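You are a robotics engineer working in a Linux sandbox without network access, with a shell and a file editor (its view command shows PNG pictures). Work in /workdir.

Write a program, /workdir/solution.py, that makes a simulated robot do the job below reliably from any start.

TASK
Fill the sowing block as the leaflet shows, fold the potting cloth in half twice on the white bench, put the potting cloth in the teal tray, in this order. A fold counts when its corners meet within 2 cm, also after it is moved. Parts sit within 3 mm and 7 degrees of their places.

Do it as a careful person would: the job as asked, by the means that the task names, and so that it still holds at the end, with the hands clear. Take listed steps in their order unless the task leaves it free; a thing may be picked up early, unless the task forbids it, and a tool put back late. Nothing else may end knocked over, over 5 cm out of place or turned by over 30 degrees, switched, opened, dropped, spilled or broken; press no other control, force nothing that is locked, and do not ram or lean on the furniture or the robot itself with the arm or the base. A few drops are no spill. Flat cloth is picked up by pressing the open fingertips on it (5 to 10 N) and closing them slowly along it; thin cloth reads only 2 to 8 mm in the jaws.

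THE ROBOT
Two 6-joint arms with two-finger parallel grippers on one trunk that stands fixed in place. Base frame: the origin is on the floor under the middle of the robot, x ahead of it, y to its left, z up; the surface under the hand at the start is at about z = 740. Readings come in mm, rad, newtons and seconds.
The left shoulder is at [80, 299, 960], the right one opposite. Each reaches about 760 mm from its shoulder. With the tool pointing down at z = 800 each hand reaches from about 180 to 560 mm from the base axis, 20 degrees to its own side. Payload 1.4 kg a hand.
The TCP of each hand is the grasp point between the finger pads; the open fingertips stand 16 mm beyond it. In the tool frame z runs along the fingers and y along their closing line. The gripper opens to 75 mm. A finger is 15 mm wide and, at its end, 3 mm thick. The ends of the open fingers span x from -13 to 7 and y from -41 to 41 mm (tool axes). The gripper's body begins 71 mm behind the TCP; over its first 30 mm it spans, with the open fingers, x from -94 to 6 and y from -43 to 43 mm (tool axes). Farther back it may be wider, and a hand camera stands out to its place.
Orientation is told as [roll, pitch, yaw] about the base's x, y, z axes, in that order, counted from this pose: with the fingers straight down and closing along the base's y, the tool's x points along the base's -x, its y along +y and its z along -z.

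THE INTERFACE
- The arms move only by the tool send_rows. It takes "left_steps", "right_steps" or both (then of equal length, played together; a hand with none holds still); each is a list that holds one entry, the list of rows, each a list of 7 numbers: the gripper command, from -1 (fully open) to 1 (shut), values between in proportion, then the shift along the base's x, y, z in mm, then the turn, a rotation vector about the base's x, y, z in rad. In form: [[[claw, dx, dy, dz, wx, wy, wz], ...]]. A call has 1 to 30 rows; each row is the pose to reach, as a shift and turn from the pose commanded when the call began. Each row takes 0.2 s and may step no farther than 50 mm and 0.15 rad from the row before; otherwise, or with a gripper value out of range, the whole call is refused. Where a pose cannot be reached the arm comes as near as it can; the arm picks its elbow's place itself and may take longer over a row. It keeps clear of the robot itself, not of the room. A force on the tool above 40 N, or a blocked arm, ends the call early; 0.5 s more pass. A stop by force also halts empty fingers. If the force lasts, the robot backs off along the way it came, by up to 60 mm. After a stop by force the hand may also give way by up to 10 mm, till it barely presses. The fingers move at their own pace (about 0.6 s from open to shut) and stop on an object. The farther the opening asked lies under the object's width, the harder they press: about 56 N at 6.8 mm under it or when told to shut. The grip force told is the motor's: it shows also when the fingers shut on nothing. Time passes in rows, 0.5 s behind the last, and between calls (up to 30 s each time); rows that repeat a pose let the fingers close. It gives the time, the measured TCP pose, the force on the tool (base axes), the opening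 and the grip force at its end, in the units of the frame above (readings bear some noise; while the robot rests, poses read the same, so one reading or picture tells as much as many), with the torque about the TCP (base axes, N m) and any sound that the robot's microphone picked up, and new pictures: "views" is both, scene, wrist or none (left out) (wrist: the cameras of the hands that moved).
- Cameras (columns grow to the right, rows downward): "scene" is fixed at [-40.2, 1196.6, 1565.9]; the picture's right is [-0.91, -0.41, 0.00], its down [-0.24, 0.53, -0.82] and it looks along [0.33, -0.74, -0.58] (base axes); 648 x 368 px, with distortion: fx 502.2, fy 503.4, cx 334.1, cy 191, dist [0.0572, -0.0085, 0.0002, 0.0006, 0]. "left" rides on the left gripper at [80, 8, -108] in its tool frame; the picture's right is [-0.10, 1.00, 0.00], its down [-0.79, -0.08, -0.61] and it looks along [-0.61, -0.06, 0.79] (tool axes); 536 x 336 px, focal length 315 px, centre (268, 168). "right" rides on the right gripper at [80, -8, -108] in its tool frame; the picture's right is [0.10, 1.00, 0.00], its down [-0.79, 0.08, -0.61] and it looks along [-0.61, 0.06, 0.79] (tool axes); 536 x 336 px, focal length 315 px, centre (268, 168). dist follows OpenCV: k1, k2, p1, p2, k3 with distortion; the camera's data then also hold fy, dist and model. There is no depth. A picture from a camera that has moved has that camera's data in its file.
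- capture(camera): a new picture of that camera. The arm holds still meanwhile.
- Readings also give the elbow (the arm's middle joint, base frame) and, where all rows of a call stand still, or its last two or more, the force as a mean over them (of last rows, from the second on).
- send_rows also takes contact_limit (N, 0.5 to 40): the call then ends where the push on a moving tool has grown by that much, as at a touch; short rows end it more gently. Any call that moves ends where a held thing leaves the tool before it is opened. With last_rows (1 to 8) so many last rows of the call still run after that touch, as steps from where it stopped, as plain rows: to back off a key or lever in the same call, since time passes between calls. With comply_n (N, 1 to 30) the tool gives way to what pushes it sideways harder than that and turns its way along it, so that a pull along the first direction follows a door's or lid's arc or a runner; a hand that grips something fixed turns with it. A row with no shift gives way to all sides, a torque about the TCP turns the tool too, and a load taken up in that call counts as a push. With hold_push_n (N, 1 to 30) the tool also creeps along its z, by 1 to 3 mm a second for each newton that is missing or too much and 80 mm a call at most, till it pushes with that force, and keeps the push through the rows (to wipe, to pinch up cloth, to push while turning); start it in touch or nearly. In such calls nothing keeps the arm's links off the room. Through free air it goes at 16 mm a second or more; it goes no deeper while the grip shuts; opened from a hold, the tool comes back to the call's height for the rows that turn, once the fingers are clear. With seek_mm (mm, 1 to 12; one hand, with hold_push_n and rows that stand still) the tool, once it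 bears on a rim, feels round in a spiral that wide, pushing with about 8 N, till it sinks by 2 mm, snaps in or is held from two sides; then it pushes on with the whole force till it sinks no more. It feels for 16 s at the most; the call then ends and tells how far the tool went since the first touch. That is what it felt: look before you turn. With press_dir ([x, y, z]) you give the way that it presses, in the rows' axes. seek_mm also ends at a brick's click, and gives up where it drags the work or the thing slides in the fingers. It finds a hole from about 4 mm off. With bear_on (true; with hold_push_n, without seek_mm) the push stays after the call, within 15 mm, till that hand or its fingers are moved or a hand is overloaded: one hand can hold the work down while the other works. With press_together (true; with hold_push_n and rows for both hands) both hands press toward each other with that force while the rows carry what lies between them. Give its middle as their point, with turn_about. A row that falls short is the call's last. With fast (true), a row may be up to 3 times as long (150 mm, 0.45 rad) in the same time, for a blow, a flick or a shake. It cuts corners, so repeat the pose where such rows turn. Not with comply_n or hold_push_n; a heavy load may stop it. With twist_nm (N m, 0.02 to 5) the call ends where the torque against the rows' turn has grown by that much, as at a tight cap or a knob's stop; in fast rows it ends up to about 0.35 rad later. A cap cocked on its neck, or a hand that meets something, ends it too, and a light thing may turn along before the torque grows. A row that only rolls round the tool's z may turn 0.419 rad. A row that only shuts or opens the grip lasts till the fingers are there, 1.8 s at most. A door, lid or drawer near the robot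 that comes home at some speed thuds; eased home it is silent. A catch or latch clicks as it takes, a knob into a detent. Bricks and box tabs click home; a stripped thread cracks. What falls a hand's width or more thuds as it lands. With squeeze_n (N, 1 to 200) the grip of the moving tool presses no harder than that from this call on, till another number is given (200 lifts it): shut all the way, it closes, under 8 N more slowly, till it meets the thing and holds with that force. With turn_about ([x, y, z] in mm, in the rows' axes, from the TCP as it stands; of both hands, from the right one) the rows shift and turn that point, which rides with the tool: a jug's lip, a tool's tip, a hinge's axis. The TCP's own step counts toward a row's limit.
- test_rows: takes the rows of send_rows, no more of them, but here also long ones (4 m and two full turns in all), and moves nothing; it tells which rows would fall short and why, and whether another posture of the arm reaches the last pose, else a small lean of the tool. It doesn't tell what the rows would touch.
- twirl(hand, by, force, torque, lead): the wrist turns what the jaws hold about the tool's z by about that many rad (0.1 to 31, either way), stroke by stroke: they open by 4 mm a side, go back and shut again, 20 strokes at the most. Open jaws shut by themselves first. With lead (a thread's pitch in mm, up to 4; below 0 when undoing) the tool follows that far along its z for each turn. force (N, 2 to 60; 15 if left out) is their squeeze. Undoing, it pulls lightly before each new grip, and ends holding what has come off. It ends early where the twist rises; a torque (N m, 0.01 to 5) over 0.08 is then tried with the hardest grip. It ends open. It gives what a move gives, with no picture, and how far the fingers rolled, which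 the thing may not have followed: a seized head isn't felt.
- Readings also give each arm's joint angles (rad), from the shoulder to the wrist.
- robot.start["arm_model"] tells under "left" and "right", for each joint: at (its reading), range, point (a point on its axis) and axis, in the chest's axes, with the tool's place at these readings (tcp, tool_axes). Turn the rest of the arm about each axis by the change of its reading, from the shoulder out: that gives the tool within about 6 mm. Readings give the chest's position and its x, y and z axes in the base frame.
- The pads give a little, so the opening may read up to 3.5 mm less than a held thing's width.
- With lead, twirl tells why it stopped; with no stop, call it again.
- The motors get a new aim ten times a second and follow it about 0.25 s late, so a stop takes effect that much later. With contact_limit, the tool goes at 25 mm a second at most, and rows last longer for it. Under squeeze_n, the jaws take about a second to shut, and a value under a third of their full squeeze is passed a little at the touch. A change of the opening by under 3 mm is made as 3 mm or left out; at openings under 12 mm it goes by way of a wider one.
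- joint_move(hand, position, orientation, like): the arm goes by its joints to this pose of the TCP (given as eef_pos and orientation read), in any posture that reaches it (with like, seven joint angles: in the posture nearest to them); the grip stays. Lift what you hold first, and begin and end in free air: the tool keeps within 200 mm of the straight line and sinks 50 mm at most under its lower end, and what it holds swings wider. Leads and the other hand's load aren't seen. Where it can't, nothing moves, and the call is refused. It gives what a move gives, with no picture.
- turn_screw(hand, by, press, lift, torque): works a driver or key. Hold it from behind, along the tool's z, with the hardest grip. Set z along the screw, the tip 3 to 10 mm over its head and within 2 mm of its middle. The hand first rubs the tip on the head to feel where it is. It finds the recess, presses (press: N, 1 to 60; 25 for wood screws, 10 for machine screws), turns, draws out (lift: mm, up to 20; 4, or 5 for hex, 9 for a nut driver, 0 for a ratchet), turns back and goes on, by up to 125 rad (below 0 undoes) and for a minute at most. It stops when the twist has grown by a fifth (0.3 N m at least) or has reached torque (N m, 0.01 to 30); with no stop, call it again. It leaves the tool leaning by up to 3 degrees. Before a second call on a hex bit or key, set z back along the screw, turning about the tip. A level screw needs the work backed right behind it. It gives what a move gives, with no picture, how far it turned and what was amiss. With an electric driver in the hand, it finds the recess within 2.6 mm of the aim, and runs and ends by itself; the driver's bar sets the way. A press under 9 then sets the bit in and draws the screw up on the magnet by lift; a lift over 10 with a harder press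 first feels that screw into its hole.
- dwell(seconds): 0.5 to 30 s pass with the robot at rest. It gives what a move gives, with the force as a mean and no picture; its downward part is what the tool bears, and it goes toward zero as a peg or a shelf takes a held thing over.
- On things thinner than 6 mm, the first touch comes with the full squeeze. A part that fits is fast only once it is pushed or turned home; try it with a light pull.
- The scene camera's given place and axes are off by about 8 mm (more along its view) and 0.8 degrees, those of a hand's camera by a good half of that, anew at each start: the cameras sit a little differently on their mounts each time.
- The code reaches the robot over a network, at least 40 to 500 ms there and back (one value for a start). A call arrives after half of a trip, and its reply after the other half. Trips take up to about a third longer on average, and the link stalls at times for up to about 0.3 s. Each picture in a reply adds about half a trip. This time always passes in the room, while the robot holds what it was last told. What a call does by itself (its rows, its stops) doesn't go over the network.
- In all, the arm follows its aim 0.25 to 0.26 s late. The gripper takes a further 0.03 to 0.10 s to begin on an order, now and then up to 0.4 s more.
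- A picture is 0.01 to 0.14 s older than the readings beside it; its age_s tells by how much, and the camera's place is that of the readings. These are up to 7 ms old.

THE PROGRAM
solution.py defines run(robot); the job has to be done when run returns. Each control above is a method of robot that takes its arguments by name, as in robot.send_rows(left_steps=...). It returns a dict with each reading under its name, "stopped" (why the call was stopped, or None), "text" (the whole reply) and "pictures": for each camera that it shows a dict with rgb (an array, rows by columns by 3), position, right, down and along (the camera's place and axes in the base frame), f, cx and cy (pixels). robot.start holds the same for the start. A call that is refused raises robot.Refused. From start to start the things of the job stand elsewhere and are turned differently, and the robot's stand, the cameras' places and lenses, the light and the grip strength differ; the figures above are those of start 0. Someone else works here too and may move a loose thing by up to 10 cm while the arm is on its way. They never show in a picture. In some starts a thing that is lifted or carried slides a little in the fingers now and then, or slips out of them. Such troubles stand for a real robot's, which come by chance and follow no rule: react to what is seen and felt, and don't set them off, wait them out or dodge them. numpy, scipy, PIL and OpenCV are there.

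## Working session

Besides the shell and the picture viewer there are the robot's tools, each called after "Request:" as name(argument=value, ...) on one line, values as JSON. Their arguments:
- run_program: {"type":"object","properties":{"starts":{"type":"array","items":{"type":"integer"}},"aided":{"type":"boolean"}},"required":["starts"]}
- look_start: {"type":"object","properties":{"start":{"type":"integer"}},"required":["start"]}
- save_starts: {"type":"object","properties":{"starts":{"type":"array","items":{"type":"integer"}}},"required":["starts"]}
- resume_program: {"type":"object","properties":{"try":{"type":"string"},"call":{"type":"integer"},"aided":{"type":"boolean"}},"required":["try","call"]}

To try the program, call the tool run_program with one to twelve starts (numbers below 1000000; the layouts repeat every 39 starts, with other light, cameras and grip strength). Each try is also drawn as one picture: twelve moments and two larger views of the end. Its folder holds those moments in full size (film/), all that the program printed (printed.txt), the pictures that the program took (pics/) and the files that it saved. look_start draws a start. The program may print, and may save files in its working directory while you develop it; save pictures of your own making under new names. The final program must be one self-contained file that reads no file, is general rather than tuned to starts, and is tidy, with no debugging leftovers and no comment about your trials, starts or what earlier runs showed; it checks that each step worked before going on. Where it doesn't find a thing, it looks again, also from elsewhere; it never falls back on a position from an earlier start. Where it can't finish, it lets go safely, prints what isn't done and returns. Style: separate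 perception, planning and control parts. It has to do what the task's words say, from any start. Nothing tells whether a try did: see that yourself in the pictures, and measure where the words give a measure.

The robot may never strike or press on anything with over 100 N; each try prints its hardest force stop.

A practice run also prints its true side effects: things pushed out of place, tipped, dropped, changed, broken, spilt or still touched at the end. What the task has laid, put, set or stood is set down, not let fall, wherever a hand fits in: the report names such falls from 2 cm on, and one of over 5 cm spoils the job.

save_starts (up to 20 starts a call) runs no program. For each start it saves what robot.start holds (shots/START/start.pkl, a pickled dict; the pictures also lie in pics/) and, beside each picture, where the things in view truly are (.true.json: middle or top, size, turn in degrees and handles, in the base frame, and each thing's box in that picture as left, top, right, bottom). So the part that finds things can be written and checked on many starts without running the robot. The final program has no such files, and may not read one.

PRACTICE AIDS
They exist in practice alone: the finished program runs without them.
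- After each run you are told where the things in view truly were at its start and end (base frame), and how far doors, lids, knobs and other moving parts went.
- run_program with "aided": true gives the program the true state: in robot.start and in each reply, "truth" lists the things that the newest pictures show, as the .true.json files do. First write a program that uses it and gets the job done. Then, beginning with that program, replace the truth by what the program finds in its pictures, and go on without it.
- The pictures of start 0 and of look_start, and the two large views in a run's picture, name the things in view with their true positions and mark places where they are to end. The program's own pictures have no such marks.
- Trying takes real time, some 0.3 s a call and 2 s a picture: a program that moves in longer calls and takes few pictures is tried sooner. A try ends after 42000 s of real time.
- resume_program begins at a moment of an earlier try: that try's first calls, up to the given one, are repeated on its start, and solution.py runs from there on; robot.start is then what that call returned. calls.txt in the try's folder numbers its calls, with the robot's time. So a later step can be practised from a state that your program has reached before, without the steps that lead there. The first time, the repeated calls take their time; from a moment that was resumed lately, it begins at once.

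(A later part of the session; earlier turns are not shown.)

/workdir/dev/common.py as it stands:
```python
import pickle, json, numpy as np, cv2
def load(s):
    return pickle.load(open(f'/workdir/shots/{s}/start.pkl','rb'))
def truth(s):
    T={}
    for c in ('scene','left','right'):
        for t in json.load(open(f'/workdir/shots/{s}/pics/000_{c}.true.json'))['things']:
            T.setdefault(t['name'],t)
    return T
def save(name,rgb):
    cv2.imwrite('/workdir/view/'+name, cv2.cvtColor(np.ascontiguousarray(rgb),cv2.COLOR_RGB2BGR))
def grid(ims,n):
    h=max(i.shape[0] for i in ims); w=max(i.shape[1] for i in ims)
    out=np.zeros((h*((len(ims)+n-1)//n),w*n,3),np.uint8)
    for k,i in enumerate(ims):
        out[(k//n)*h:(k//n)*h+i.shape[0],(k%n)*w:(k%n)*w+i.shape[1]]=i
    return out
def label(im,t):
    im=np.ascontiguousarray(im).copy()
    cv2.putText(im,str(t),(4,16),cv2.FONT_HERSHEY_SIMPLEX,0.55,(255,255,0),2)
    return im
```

View /workdir/view/scenes0.png

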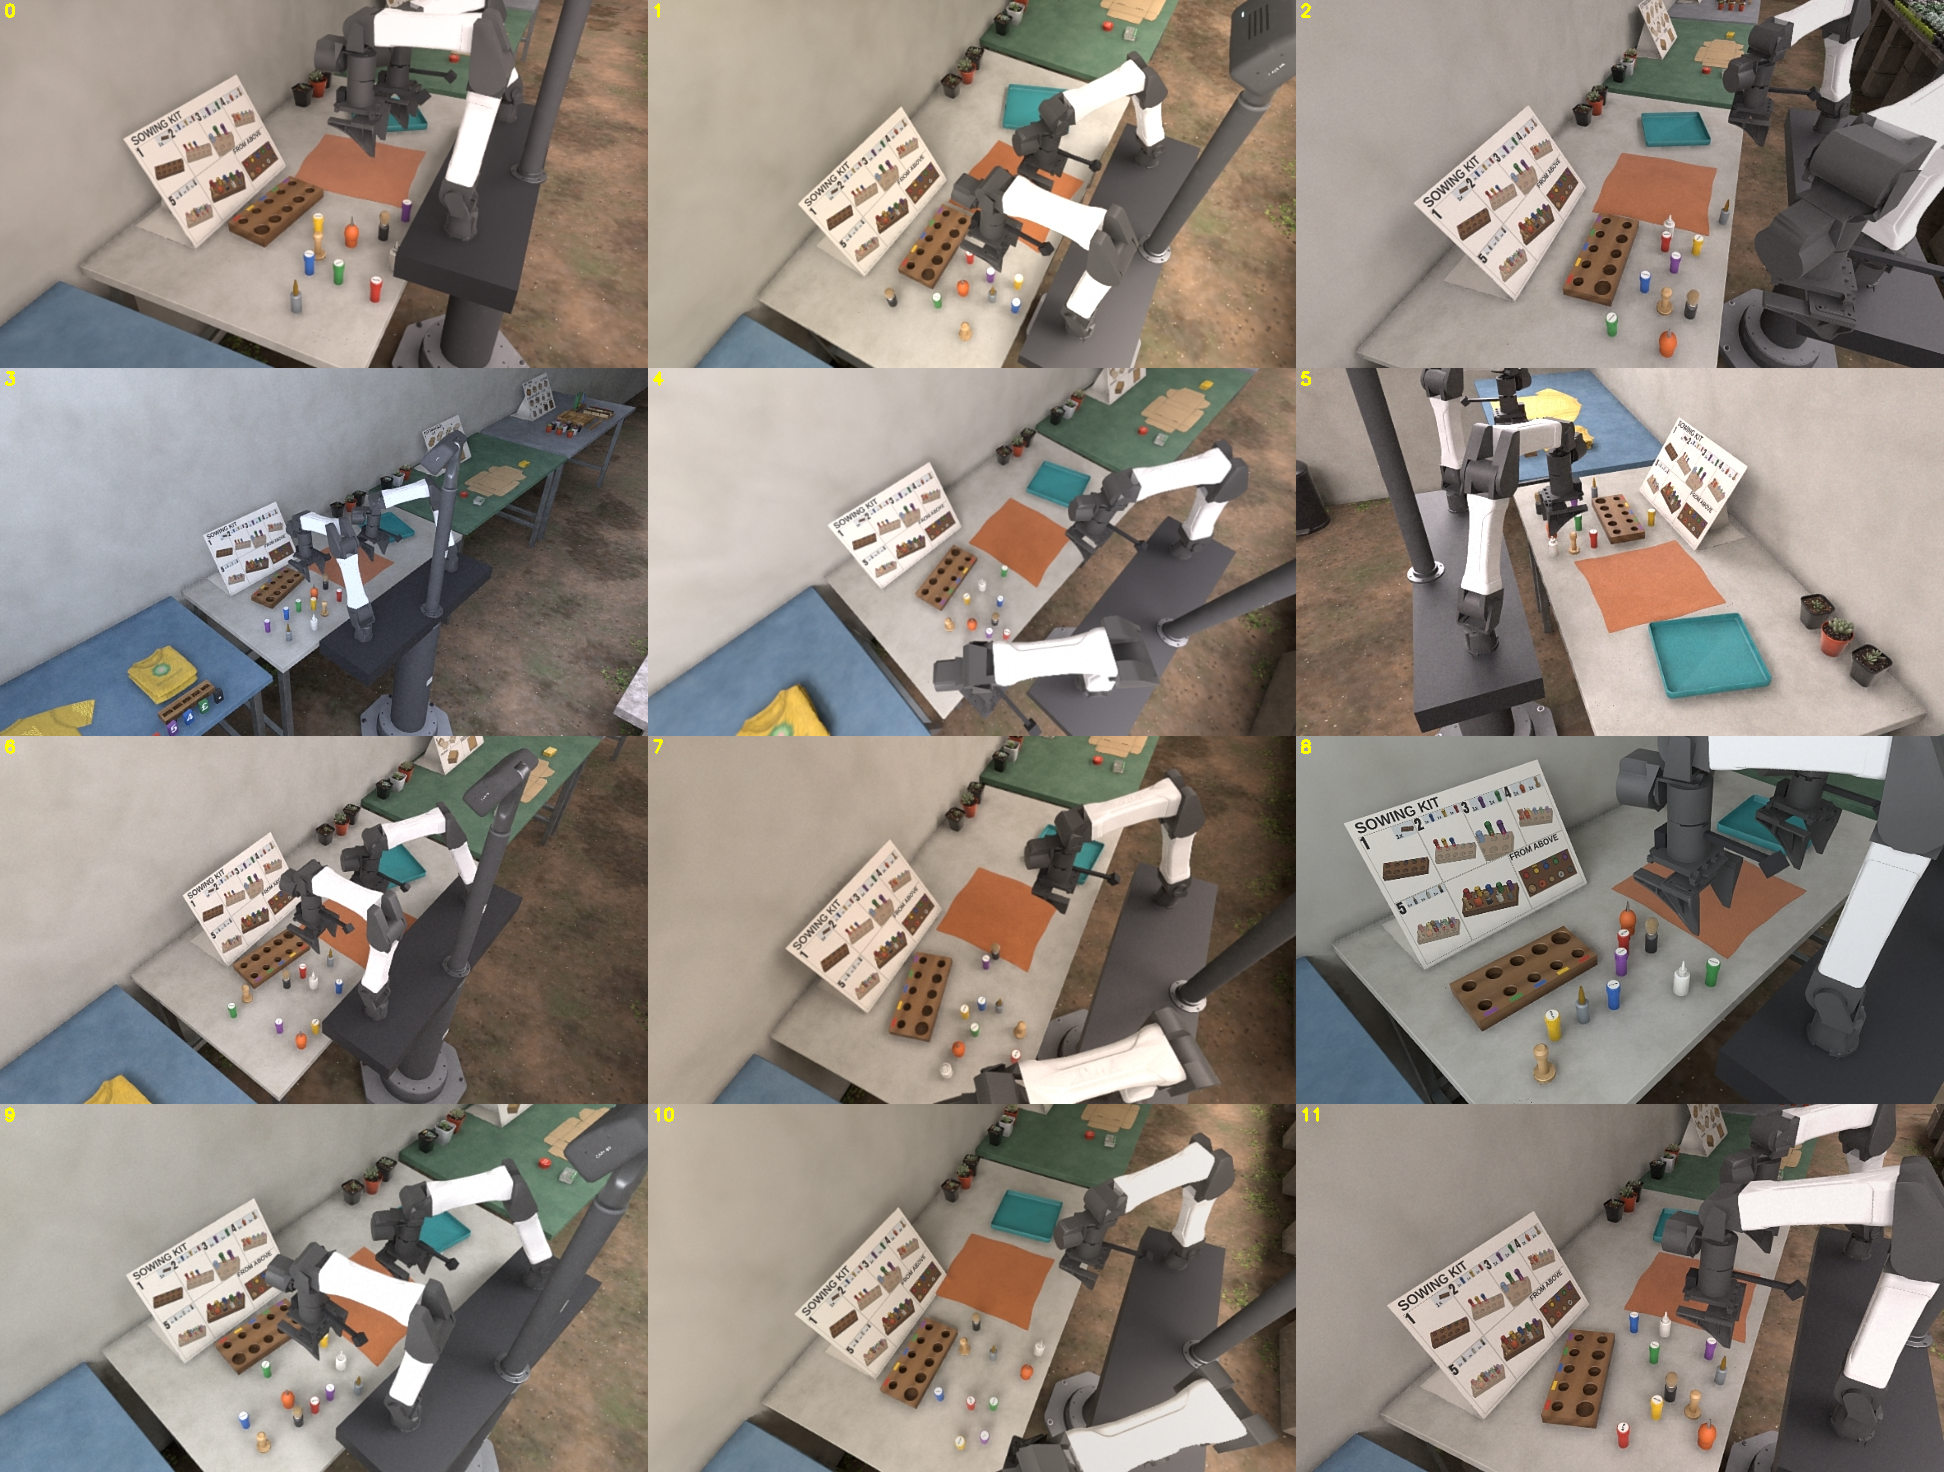

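View /workdir/view/scenes12.png

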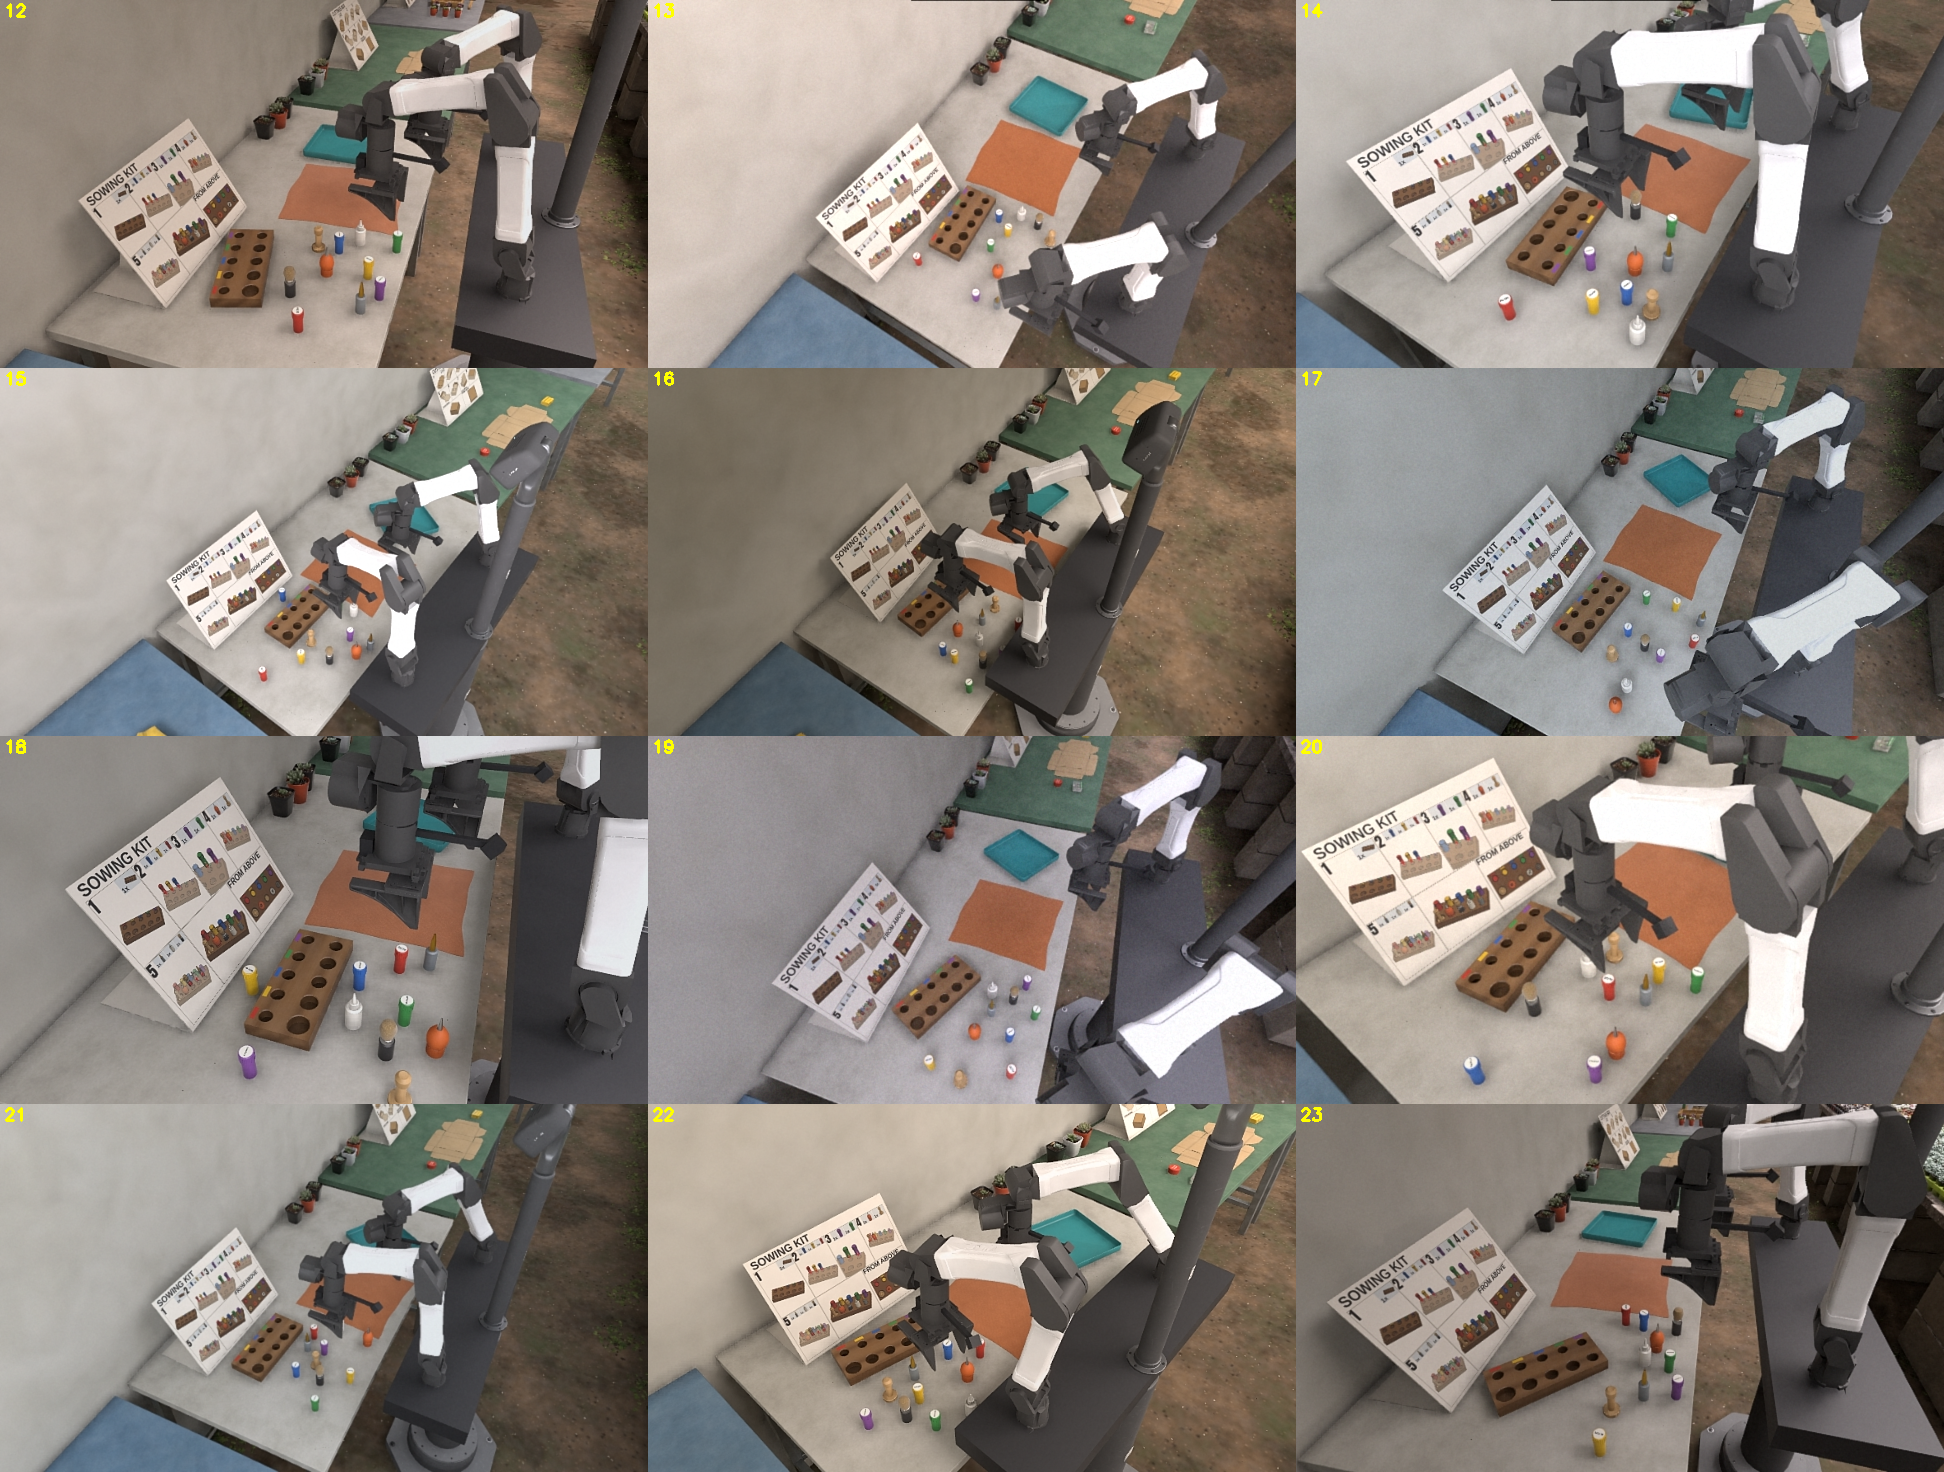

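View /workdir/view/scenes24.png

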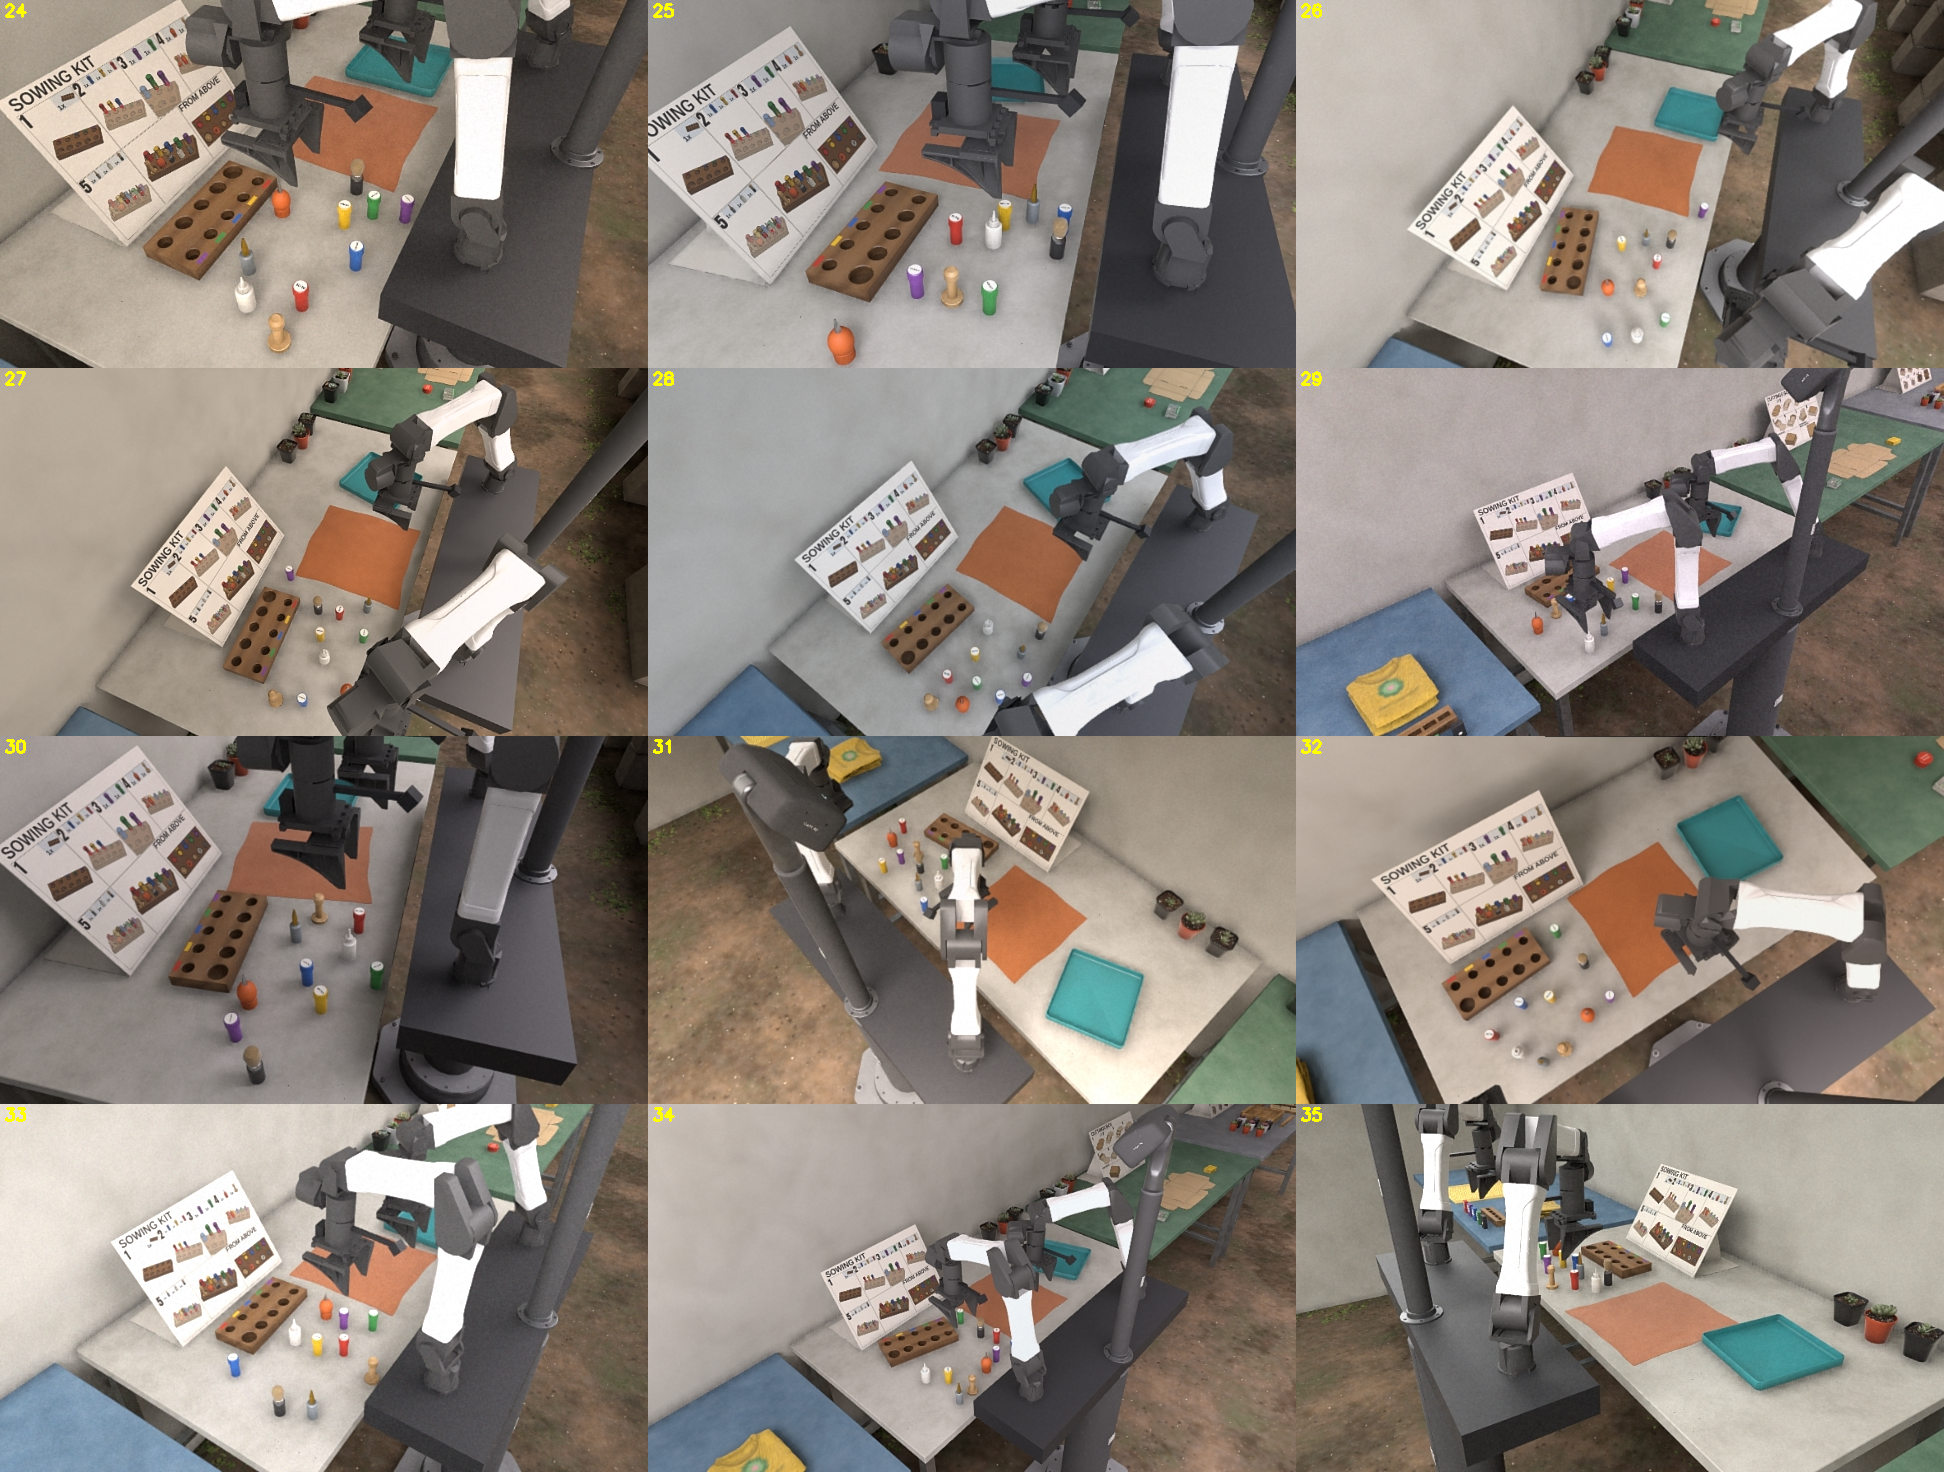

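```bash
cd /workdir/dev; python3 -c "
from common import *
save('lefts.png',grid([label(load(s)['pictures']['left']['rgb'],s) for s in (1,3,8,11,14,18,24,30,34)],3))
import collections
P=collections.defaultdict(list)
mind=[]
for s in range(39):
    T=truth(s)
    pts={k:np.array(v['centre'][:2]) for k,v in T.items() if any(w in k for w in ('tube','tamper','blower','brush','dropper','dibber'))}
    for k in pts: P[k].append((T[k]['size'],T[k]['tilt']))
    A=np.array(list(pts.values()))
    D=np.linalg.norm(A[:,None]-A[None],axis=2)+np.eye(len(A))*1e3
    r=np.linalg.norm(A-[60,300],axis=1)
    b=T['sowing block']; a=np.radians(b['yaw']); R=np.array([[np.cos(a),np.sin(a)],[-np.sin(a),np.cos(a)]])
    L=(A-b['centre'][:2])@R.T
    db=np.linalg.norm(np.maximum(np.abs(L)-[128,58],0),axis=1)
    print(s,len(A),'mind %.0f'%D.min(),'x',A[:,0].min(),A[:,0].max(),'y',A[:,1].min(),A[:,1].max(),'r %.0f %.0f'%(r.min(),r.max()),'blockdist %.0f'%db.min())
for k in P: print(k,set(map(str,P[k])))
"
```

```text
0 10 mind 59 x 183.0 397.0 y 168.0 560.0 r 132 375 blockdist 79
1 10 mind 61 x 231.0 545.0 y 147.0 436.0 r 171 504 blockdist 49
2 10 mind 51 x 325.0 518.0 y 114.0 518.0 r 324 506 blockdist 58
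3 10 mind 59 x 316.0 466.0 y 86.0 454.0 r 256 459 blockdist 91
4 10 mind 51 x 322.0 511.0 y 155.0 465.0 r 264 454 blockdist 63
5 10 mind 64 x 304.0 655.0 y 122.0 418.0 r 266 606 blockdist 42
6 10 mind 56 x 202.0 458.0 y 183.0 540.0 r 184 455 blockdist 42
7 10 mind 44 x 300.0 488.0 y 55.0 424.0 r 241 482 blockdist 80
8 10 mind 54 x 307.0 526.0 y 241.0 591.0 r 254 469 blockdist 53
9 10 mind 54 x 226.0 442.0 y 237.0 558.0 r 167 401 blockdist 53
10 10 mind 62 x 345.0 555.0 y 124.0 460.0 r 306 523 blockdist 45
11 10 mind 56 x 287.0 552.0 y 120.0 446.0 r 239 517 blockdist 63
12 10 mind 55 x 332.0 537.0 y 110.0 439.0 r 276 488 blockdist 61
13 10 mind 61 x 341.0 672.0 y 160.0 480.0 r 301 636 blockdist 41
14 10 mind 56 x 249.0 489.0 y 170.0 528.0 r 208 486 blockdist 47
15 10 mind 55 x 234.0 617.0 y 124.0 517.0 r 196 562 blockdist 37
16 10 mind 48 x 184.0 359.0 y 143.0 452.0 r 124 309 blockdist 87
17 10 mind 55 x 293.0 497.0 y 230.0 569.0 r 235 463 blockdist 65
18 10 mind 60 x 258.0 602.0 y 122.0 444.0 r 198 542 blockdist 31
19 10 mind 60 x 350.0 581.0 y 198.0 510.0 r 290 558 blockdist 59
20 10 mind 58 x 284.0 493.0 y 150.0 542.0 r 261 474 blockdist 50
21 10 mind 58 x 308.0 494.0 y 156.0 478.0 r 251 440 blockdist 52
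22 10 mind 56 x 214.0 398.0 y 181.0 514.0 r 157 379 blockdist 62
23 10 mind 52 x 336.0 496.0 y 102.0 477.0 r 277 479 blockdist 87
24 10 mind 60 x 203.0 425.0 y 153.0 506.0 r 185 366 blockdist 47
25 10 mind 50 x 234.0 493.0 y 126.0 487.0 r 199 472 blockdist 63
26 10 mind 73 x 336.0 535.0 y 143.0 586.0 r 318 506 blockdist 66
27 10 mind 63 x 279.0 570.0 y 218.0 559.0 r 230 517 blockdist 54
28 10 mind 61 x 248.0 422.0 y 235.0 552.0 r 200 441 blockdist 71
29 10 mind 57 x 295.0 513.0 y 174.0 547.0 r 255 495 blockdist 51
30 10 mind 68 x 221.0 440.0 y 125.0 508.0 r 163 404 blockdist 47
31 10 mind 64 x 306.0 474.0 y 194.0 524.0 r 270 469 blockdist 72
32 10 mind 58 x 311.0 589.0 y 183.0 479.0 r 256 536 blockdist 53
33 10 mind 62 x 225.0 505.0 y 136.0 477.0 r 166 468 blockdist 68
34 10 mind 57 x 260.0 519.0 y 113.0 400.0 r 203 493 blockdist 51
35 10 mind 54 x 352.0 506.0 y 113.0 445.0 r 305 475 blockdist 59
36 9 mind 63 x 233.0 409.0 y 105.0 463.0 r 196 400 blockdist 70
37 10 mind 64 x 263.0 563.0 y 112.0 439.0 r 220 522 blockdist 55
38 10 mind 59 x 323.0 562.0 y 158.0 547.0 r 282 518 blockdist 94
red seed tube {'([24.0, 24.0, 58.0], 0)'}
yellow seed tube {'([24.0, 24.0, 58.0], 0)'}
blue seed tube {'([24.0, 24.0, 58.0], 0)'}
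green seed tube {'([24.0, 24.0, 58.0], 0)'}
purple seed tube {'([24.0, 24.0, 58.0], 0)'}
soil tamper {'([36.0, 36.0, 71.0], 0)'}
dust blower {'([36.0, 34.0, 85.0], 0)'}
leaf brush {'([28.0, 28.0, 83.0], 6)', '([28.0, 28.0, 83.0], 0)'}
dropper bottle {'([29.0, 29.0, 80.0], 0)'}
seedling dibber {'([24.0, 24.0, 88.0], 0)'}
```

View /workdir/view/lefts.png

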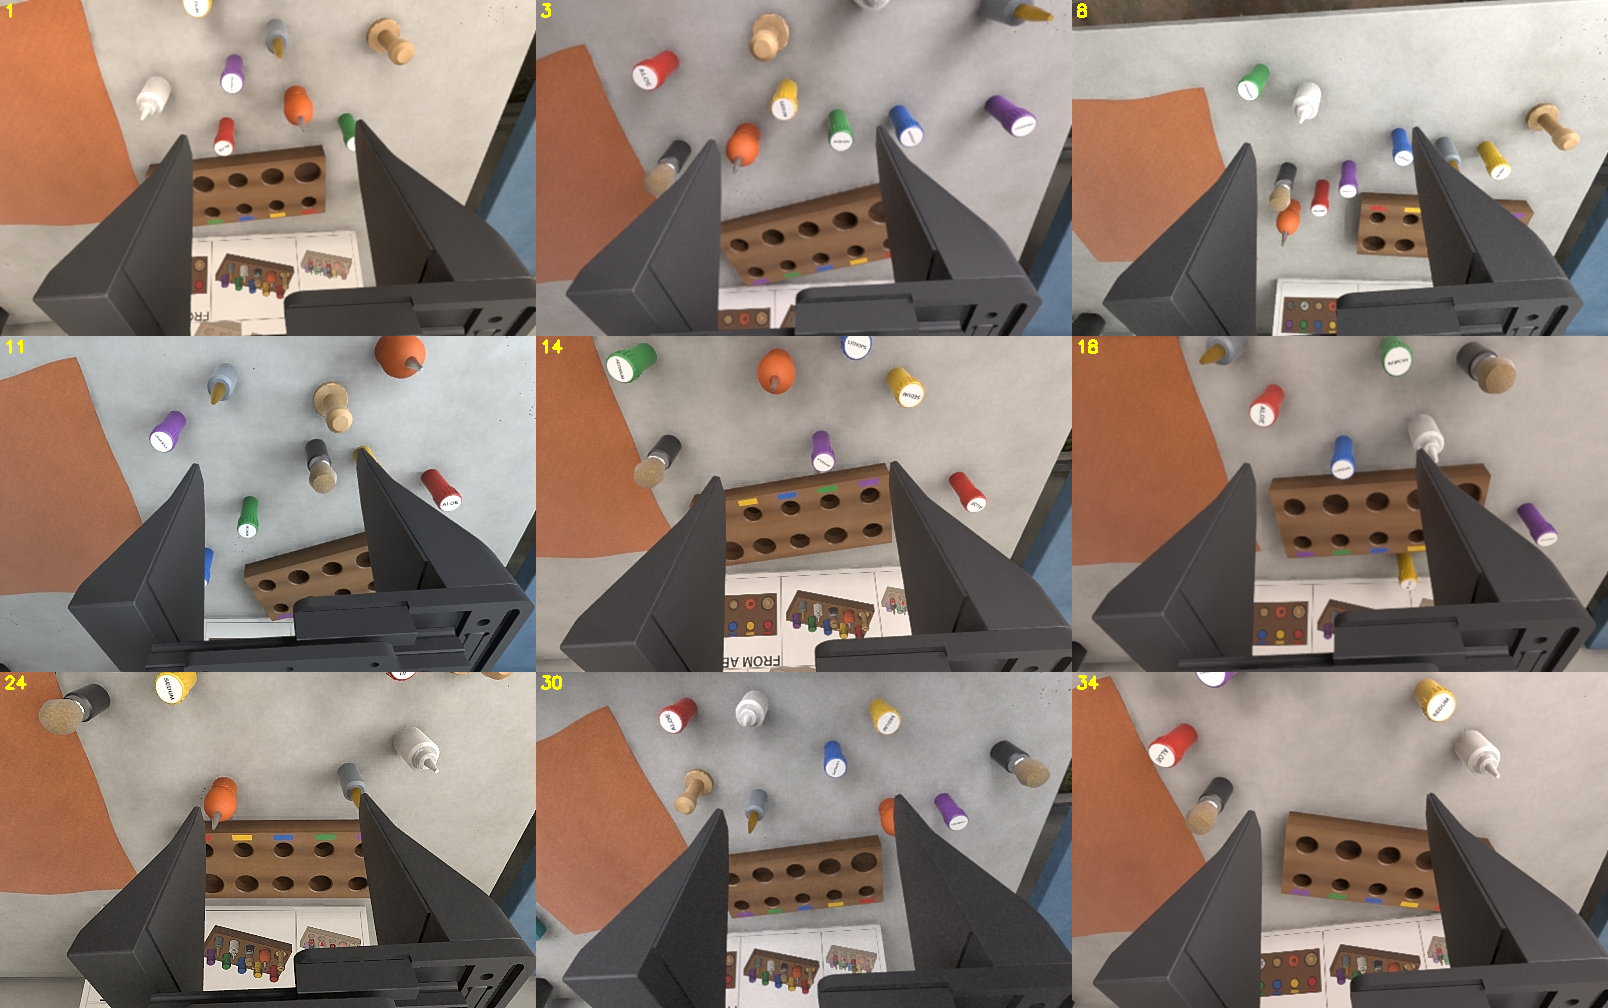

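```bash
cd /workdir/dev; cat > kin.py <<'EOF'
import numpy as np
from scipy.spatial.transform import Rotation as Rot
R0=np.diag([-1.,1.,-1.])
def rv(v): return Rot.from_rotvec(v).as_matrix()
def tool_R(yaw,tilt): return rv([0,0,yaw])@rv([0,-tilt,0])@R0
class Kin:
    def __init__(s,start,side):
        m=start['arm_model'][side]; k=[0,1,3,4,5,6]
        C=np.array(start['chest axes']).T; c=np.array(start['chest position'])
        s.at=np.array(m['at'])[k]; s.rng=np.array(m['range'])[k]
        s.pt=np.array(m['point'])[k]@C.T+c; s.ax=np.array(m['axis'])[k]@C.T
        s.ax/=np.linalg.norm(s.ax,axis=1)[:,None]
        s.tcp=C@np.array(m['tcp'])+c; s.R=C@np.array(m['tool_axes']).T
    def fk(s,q):
        R=np.eye(3); t=np.zeros(3); ax=[];pt=[]
        for i in range(6):
            ax.append(R@s.ax[i]); pt.append(R@s.pt[i]+t)
            Ri=rv(s.ax[i]*(q[i]-s.at[i])); t=t+R@(s.pt[i]-Ri@s.pt[i]); R=R@Ri
        p=R@s.tcp+t; ax=np.array(ax); pt=np.array(pt)
        J=np.vstack([np.cross(ax,p-pt).T,ax.T])
        return p,R@s.R,J
    def ik(s,p,R,q=None,n=60):
        q=s.at.copy() if q is None else q.copy()
        W=np.array([1,1,1,200,200,200.])
        for _ in range(n):
            pp,RR,J=s.fk(q); e=np.r_[p-pp,Rot.from_matrix(R@RR.T).as_rotvec()]*W
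            if np.linalg.norm(e)<0.05: break
            J=J*W[:,None]
            d=np.linalg.solve(J.T@J+100*np.eye(6),J.T@e); d*=min(1,0.4/np.abs(d).max())
            q=np.clip(q+d,s.rng[:,0],s.rng[:,1]); q[2]=max(q[2],0.26)
        return q,np.linalg.norm(e)
EOF
python3 -c "
from common import *; from kin import *
d=load(0); K=Kin(d,'left')
for s in (1,2,7):
    e=load(s); q=np.array(e['left_joint angles'])[[0,1,3,4,5,6]]; p,R,J=K.fk(q); print(p,e['left_eef_pos'],Rot.from_matrix(R@R0).as_euler('xyz'),e['left_orientation'])
    c=e['pictures']['left']; Rt=Rot.from_euler('xyz',e['left_orientation']).as_matrix()@R0
    print(Rt.T@(c['position']-e['left_eef_pos']),Rt.T@c['along'],Rt.T@c['right'],c['f'])
for z in (745,790,840,900):
  for tilt in (-20,-10,0,10,20,30,40,50,60):
    ok=[r for r in range(40,760,10) if K.ik(np.array([60+r,300,z]),tool_R(0,np.radians(tilt)))[1]<1]
    print(z,tilt,ok and (ok[0],ok[-1]))
for s in range(0,39,4):
    e=load(s); print(s,[ (c,e['pictures'][c]['f'],e['pictures'][c]['rgb'].shape, 'dist' in e['pictures'][c]) for c in e['pictures']], e['chest position'])
"
```

```text
[ 276.38445559  282.05272608 1009.73192218] [276.7, 282.3, 1009.7] [0.00337809 0.00325911 0.00159057] [0.003, 0.004, 0.002]
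[  81.02079296    7.48688354 -108.55481418] [-0.61055752 -0.05698514  0.7899967 ] [-0.09706663  0.9952219  -0.00320267] 315.3
[ 189.46828078  527.97981156 1011.97731816] [189.5, 528.1, 1012.3] [ 0.01472641  0.00025895 -0.00035511] [0.016, 0.0, 0.0]
[  79.2           7.63517075 -108.39171632] [-0.6091     -0.0607589   0.79072911] [-0.0977      0.99520782  0.0012228 ] 315.3
[ 238.79262823  493.34477248 1000.15677586] [237.9, 493.4, 1000.2] [0.01195997 0.00167382 0.00063326] [0.012, 0.002, 0.002]
[  79.50348269    8.46293369 -108.64748038] [-0.60918117 -0.06140673  0.79060328] [-9.93680051e-02  9.95065952e-01  7.41799984e-04] 315.3
745 -20 (40, 400)
745 -10 (40, 450)
745 0 (60, 490)
745 10 (100, 530)
745 20 (150, 570)
745 30 (190, 610)
745 40 (230, 650)
745 50 (260, 690)
745 60 (330, 710)
790 -20 (40, 390)
790 -10 (40, 440)
790 0 (40, 480)
790 10 (60, 520)
790 20 (110, 570)
790 30 (170, 610)
790 40 (220, 650)
790 50 (260, 690)
790 60 (290, 720)
840 -20 (40, 370)
840 -10 (40, 430)
840 0 (40, 470)
840 10 (40, 510)
840 20 (40, 560)
840 30 (70, 600)
840 40 (120, 640)
840 50 (230, 680)
840 60 (290, 720)
900 -20 (40, 330)
900 -10 (40, 390)
900 0 (40, 450)
900 10 (40, 500)
900 20 (40, 540)
900 30 (40, 580)
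900 40 (90, 630)
900 50 (140, 670)
900 60 (180, 710)
0 [('scene', 502.2, (368, 648, 3), True), ('right', 315.3, (336, 536, 3), False), ('left', 315.3, (336, 536, 3), False)] [0.1, -0.0, 959.9]
4 [('scene', 271.2, (368, 648, 3), True), ('right', 315.3, (336, 536, 3), False), ('left', 315.3, (336, 536, 3), False)] [0.0, 0.2, 960.0]
8 [('scene', 502.2, (368, 648, 3), True), ('right', 315.3, (336, 536, 3), False), ('left', 315.3, (336, 536, 3), False)] [0.0, 0.2, 959.9]
12 [('scene', 502.2, (368, 648, 3), True), ('right', 315.3, (336, 536, 3), False), ('left', 315.3, (336, 536, 3), False)] [-0.1, 0.2, 960.2]
16 [('scene', 502.2, (368, 648, 3), True), ('right', 315.3, (336, 536, 3), False), ('left', 315.3, (336, 536, 3), False)] [0.1, -0.1, 959.9]
20 [('scene', 502.2, (368, 648, 3), True), ('right', 315.3, (336, 536, 3), False), ('left', 315.3, (336, 536, 3), False)] [-0.0, 0.0, 960.0]
24 [('scene', 478.6, (368, 648, 3), True), ('right', 315.3, (336, 536, 3), False), ('left', 315.3, (336, 536, 3), False)] [-0.1, 0.1, 960.0]
28 [('scene', 348.8, (368, 648, 3), True), ('right', 315.3, (336, 536, 3), False), ('left', 315.3, (336, 536, 3), False)] [-0.0, -0.1, 960.0]
32 [('scene', 429.8, (368, 648, 3), True), ('right', 315.3, (336, 536, 3), False), ('left', 315.3, (336, 536, 3), False)] [0.0, 0.2, 960.1]
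36 [('scene', 502.2, (368, 648, 3), True), ('right', 315.3, (336, 536, 3), False), ('left', 315.3, (336, 536, 3), False)] [0.1, 0.1, 960.0]
```

```bash
cd /workdir/dev; cat > explib.py <<'EOF'
import numpy as np, pickle
from scipy.spatial.transform import Rotation as Rot
R0=np.diag([-1.,1.,-1.])
def rv(v): return Rot.from_rotvec(v).as_matrix()
def tool_R(yaw,tilt): return rv([0,0,np.radians(yaw)])@rv([0,-np.radians(tilt),0])@R0
LOG=[]
class Arm:
    def __init__(s,robot,side):
        s.robot=robot; s.side=side; s.read(robot.start); s.cp=s.p.copy(); s.cR=s.R.copy(); s.claw=-1.
    def read(s,r):
        s.r=r; s.p=np.array(r[s.side+'_eef_pos']); s.R=Rot.from_euler('xyz',r[s.side+'_orientation']).as_matrix()@R0
        s.F=np.array(r[s.side+'_contact_force']); s.gap=r[s.side+'_finger_gap']
    def go(s,p=None,R=None,claw=None,step=40,rstep=0.12,hold=0,tag='',**kw):
        p=s.cp if p is None else np.array(p,float); R=s.cR if R is None else R
        if claw is not None: s.claw=claw
        d=p-s.cp; w=Rot.from_matrix(R@s.cR.T).as_rotvec()
        n=max(1,int(np.ceil(max(np.linalg.norm(d)/step,np.linalg.norm(w)/rstep))))
        rows=[[s.claw,*(d*k/n),*(w*k/n)] for k in range(1,n+1)]; rows+=[rows[-1]]*hold
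        kw.setdefault('views','none')
        r=s.robot.send_rows(**{s.side+'_steps':[[list(map(float,x)) for x in rows]]},**kw)
        s.cp=p; s.cR=R; s.read(r); LOG.append((tag,s.side,p,R,r))
        print(tag,s.side,'t',r['time_s'],'err',(s.p-p).round(1),np.degrees(Rot.from_matrix(s.R@R.T).as_rotvec()).round(1),'F',s.F,'gap',s.gap,r['stopped'])
        return r
def dump():
    pickle.dump(LOG,open('log.pkl','wb'))
EOF
cat > e1.py <<'EOF'
def run(robot):
    L=Arm(robot,'left'); R=Arm(robot,'right')
    LOG.append(('start','left',L.p,L.R,robot.start))
    R.go([300,-250,1000],tag='away')
    r=L.go([520,200,1050],tool_R(0,45),views='both',tag='leaf1')
    print(r['text'])
    L.go([640,230,1090],tool_R(0,45),views='wrist',tag='leaf2')
    L.go([640,90,1090],tool_R(0,45),views='wrist',tag='leaf3')
    L.go([640,90,990],tool_R(0,45),views='wrist',tag='leaf4')
    L.go([640,230,990],tool_R(0,45),views='wrist',tag='leaf5')
    L.go([620,237,920],tool_R(-5,30),views='wrist',tag='blk30')
    L.go([620,237,900],tool_R(-5,30),claw=1,hold=3,views='wrist',tag='blk30shut')
    L.go([550,237,900],tool_R(-5,15),views='wrist',tag='blk15')
    L.go([450,270,1000],tool_R(0,0),views='wrist',tag='over')
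    L.go([400,270,1050],tool_R(0,-15),views='wrist',tag='over2')
    L.go([400,270,1050],tool_R(0,-15),claw=-1,hold=3,views='wrist',tag='over2open')
    L.go([380,270,900],tool_R(0,0),views='both',tag='low')
    r=R.go([380,-20,1000],tool_R(90,45),views='both',tag='side')
    L.go([380,270,900],tool_R(-90,0),views='both',tag='low2')
    R.go(views='wrist',tag='front')
    dump()
EOF
cat explib.py e1.py > ../solution.py
```

```text
(no output)
```

Request:
run_program(starts=[3], aided=true)

```text
start 3: the program ran to its end; ended at 28 s after 16 calls; force stops 0; side effects: none; picture: runs/003_start3/film.png
truly, at the start (base frame, mm): sowing block middle [620.0, 237.0, 754.0], turned -78.0 degrees; red seed tube middle [362.0, 106.0, 769.0], turned 5.0 degrees; yellow seed tube middle [404.0, 225.0, 769.0], turned 6.0 degrees; blue seed tube middle [446.0, 348.0, 769.0], turned -156.0 degrees; green seed tube middle [444.0, 278.0, 769.0], turned -95.0 degrees; purple seed tube middle [445.0, 454.0, 769.0], turned -73.0 degrees; soil tamper middle [346.0, 217.0, 775.0], turned -75.0 degrees; dust blower middle [454.0, 172.0, 782.0], turned -94.0 degrees; leaf brush middle [466.0, 86.0, 781.0], turned 8.0 degrees; dropper bottle middle [316.0, 311.0, 780.0], turned -7.0 degrees; seedling dibber middle [342.0, 430.0, 784.0], turned 23.0 degrees; potting cloth middle [522.0, -131.0, 741.0], its own corners [[336.0, 26.0, 742.0], [357.0, -297.0, 741.0], [699.0, -281.0, 741.0], [679.0, 42.0, 741.0]], 100% lying open; white bench top [598.0, -100.0, 740.0], turned -90.0 degrees; teal tray top [581.0, -505.0, 744.0], turned -109.0 degrees
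truly, at the end (base frame, mm): sowing block middle [620.0, 237.0, 754.0], turned -78.0 degrees; red seed tube middle [362.0, 106.0, 769.0], turned 5.0 degrees; yellow seed tube middle [404.0, 225.0, 769.0], turned 6.0 degrees; blue seed tube middle [446.0, 348.0, 769.0], turned -156.0 degrees; green seed tube middle [444.0, 278.0, 769.0], turned -95.0 degrees; purple seed tube middle [445.0, 454.0, 769.0], turned -73.0 degrees; soil tamper middle [346.0, 217.0, 775.0], turned -75.0 degrees; dust blower middle [454.0, 172.0, 782.0], turned -94.0 degrees; leaf brush middle [466.0, 86.0, 781.0], turned 8.0 degrees; dropper bottle middle [316.0, 311.0, 780.0], turned -7.0 degrees; seedling dibber middle [342.0, 430.0, 784.0], turned 23.0 degrees; potting cloth middle [522.0, -131.0, 741.0], its own corners [[336.0, 26.0, 742.0], [357.0, -297.0, 741.0], [699.0, -281.0, 741.0], [679.0, 42.0, 741.0]], 100% lying open; teal tray top [581.0, -505.0, 744.0], turned -109.0 degrees; black point tile middle [301.0, 806.0, 766.0], turned -90.0 degrees
away right t 1.8 err [ 0.  -1.  -2.5] [-0.4  0.3 -0.2] F [-1.6  1.2 -2.2] gap 74.9 None
leaf1 left t 3.9 err [-1.1  1.2 -3.2] [-0.1  0.6  0.3] F [-2.9  0.7 -1.6] gap 74.9 None
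time_s: 3.9
left_eef_pos: [518.9, 201.2, 1046.8]
left_orientation: [-0.002, -0.775, 0.007]
left_contact_force: [-2.9, 0.7, -1.6]
left_moment: [-0.01, 0.07, -0.01]
left_finger_gap: 74.9
left_gripper_force: 0.1
left_joint angles: [0.258, 0.255, 0.0, 1.417, 0.712, 1.754, 0.192]
left_elbow: [143.9, 278.0, 1215.8]
right_eef_pos: [300.0, -250.9, 997.6]
right_orientation: [-0.007, 0.009, -0.003]
right_contact_force: [-0.2, -0.2, 0.4]
right_moment: [-0.01, -0.02, -0.01]
right_finger_gap: 74.9
right_gripper_force: 0.4
right_joint angles: [0.175, 0.072, 0.0, 1.684, 1.396, 1.576, 0.178]
right_elbow: [98.0, -293.0, 1223.0]
left joints allow a turn about the tool's z of: [2.269, -1.92]
chest position: [0.2, -0.0, 960.0]
chest axes: [[1.0, 0.0, 0.0], [0.0, 1.0, 0.0], [0.0, 0.0, 1.0]]
leaf2 left t 5.5 err [-24.3  -5.6  -5.8] [ 0.1 -0.7  0. ] F [-1.4 -0.1  0.2] gap 74.9 None
leaf3 left t 6.5 err [-25.3 124.1  -8.3] [ 0.  -0.4  0. ] F [-0.5  0.7  0.6] gap 74.9 None
leaf4 left t 7.9 err [-25.5 119.2 -12.9] [-0.1  0.4 -0.1] F [ 7.8 -2.9  1. ] gap 74.9 None
leaf5 left t 9.4 err [-26.2 123.3  -8.7] [ 0.1 -0.1  0.2] F [-5.7 -0.6 -1.9] gap 74.9 None
blk30 left t 10.7 err [-25.2 122.6  -6.8] [-0.1 -0.4  0. ] F [-7.4 -2.  -1.9] gap 74.9 None
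blk30shut left t 12.2 err [-26.  122.9  -8.4] [-0.1 -0.4  0. ] F [ 0.3 -0.6  0.4] gap 0.0 None
blk15 left t 13.6 err [-25.7 123.5 -11.3] [-0.3  0.  -0.1] F [3.2 0.  0. ] gap 0.0 None
over left t 15.1 err [ -9.7 125.6 -14.9] [ 1.1 -4.5 -0.4] F [-1.3  0.4 -1.6] gap 0.0 None
over2 left t 16.0 err [ 40.8 126.1 -64.4] [  1.  -19.7  -0.3] F [-1.1 -0.7 -2.1] gap 0.0 None
over2open left t 17.9 err [ 41.9 127.6 -63.5] [  1.2 -19.9  -0.2] F [-0.6  0.4 -1.7] gap 74.6 None
low left t 19.7 err [ 23.5 123.2 -61.6] [  0.2 -15.3  -0.1] F [ 4.4  0.2 -0.8] gap 74.6 None
side right t 23.6 err [-0.6 -0.5 -0.3] [-0.2 -0.1 -0.1] F [3.2 1.  1.8] gap 74.9 None
low2 left t 27.2 err [ 23.1 123.2 -59.7] [-15.2  -0.5  -0.1] F [-0.6 -0.1  0.9] gap 74.6 None
front right t 28.2 err [-0.2 -0.6 -0.4] [-0.2 -0.1 -0.1] F [-0.5 -0.8  0.1] gap 74.9 None
```

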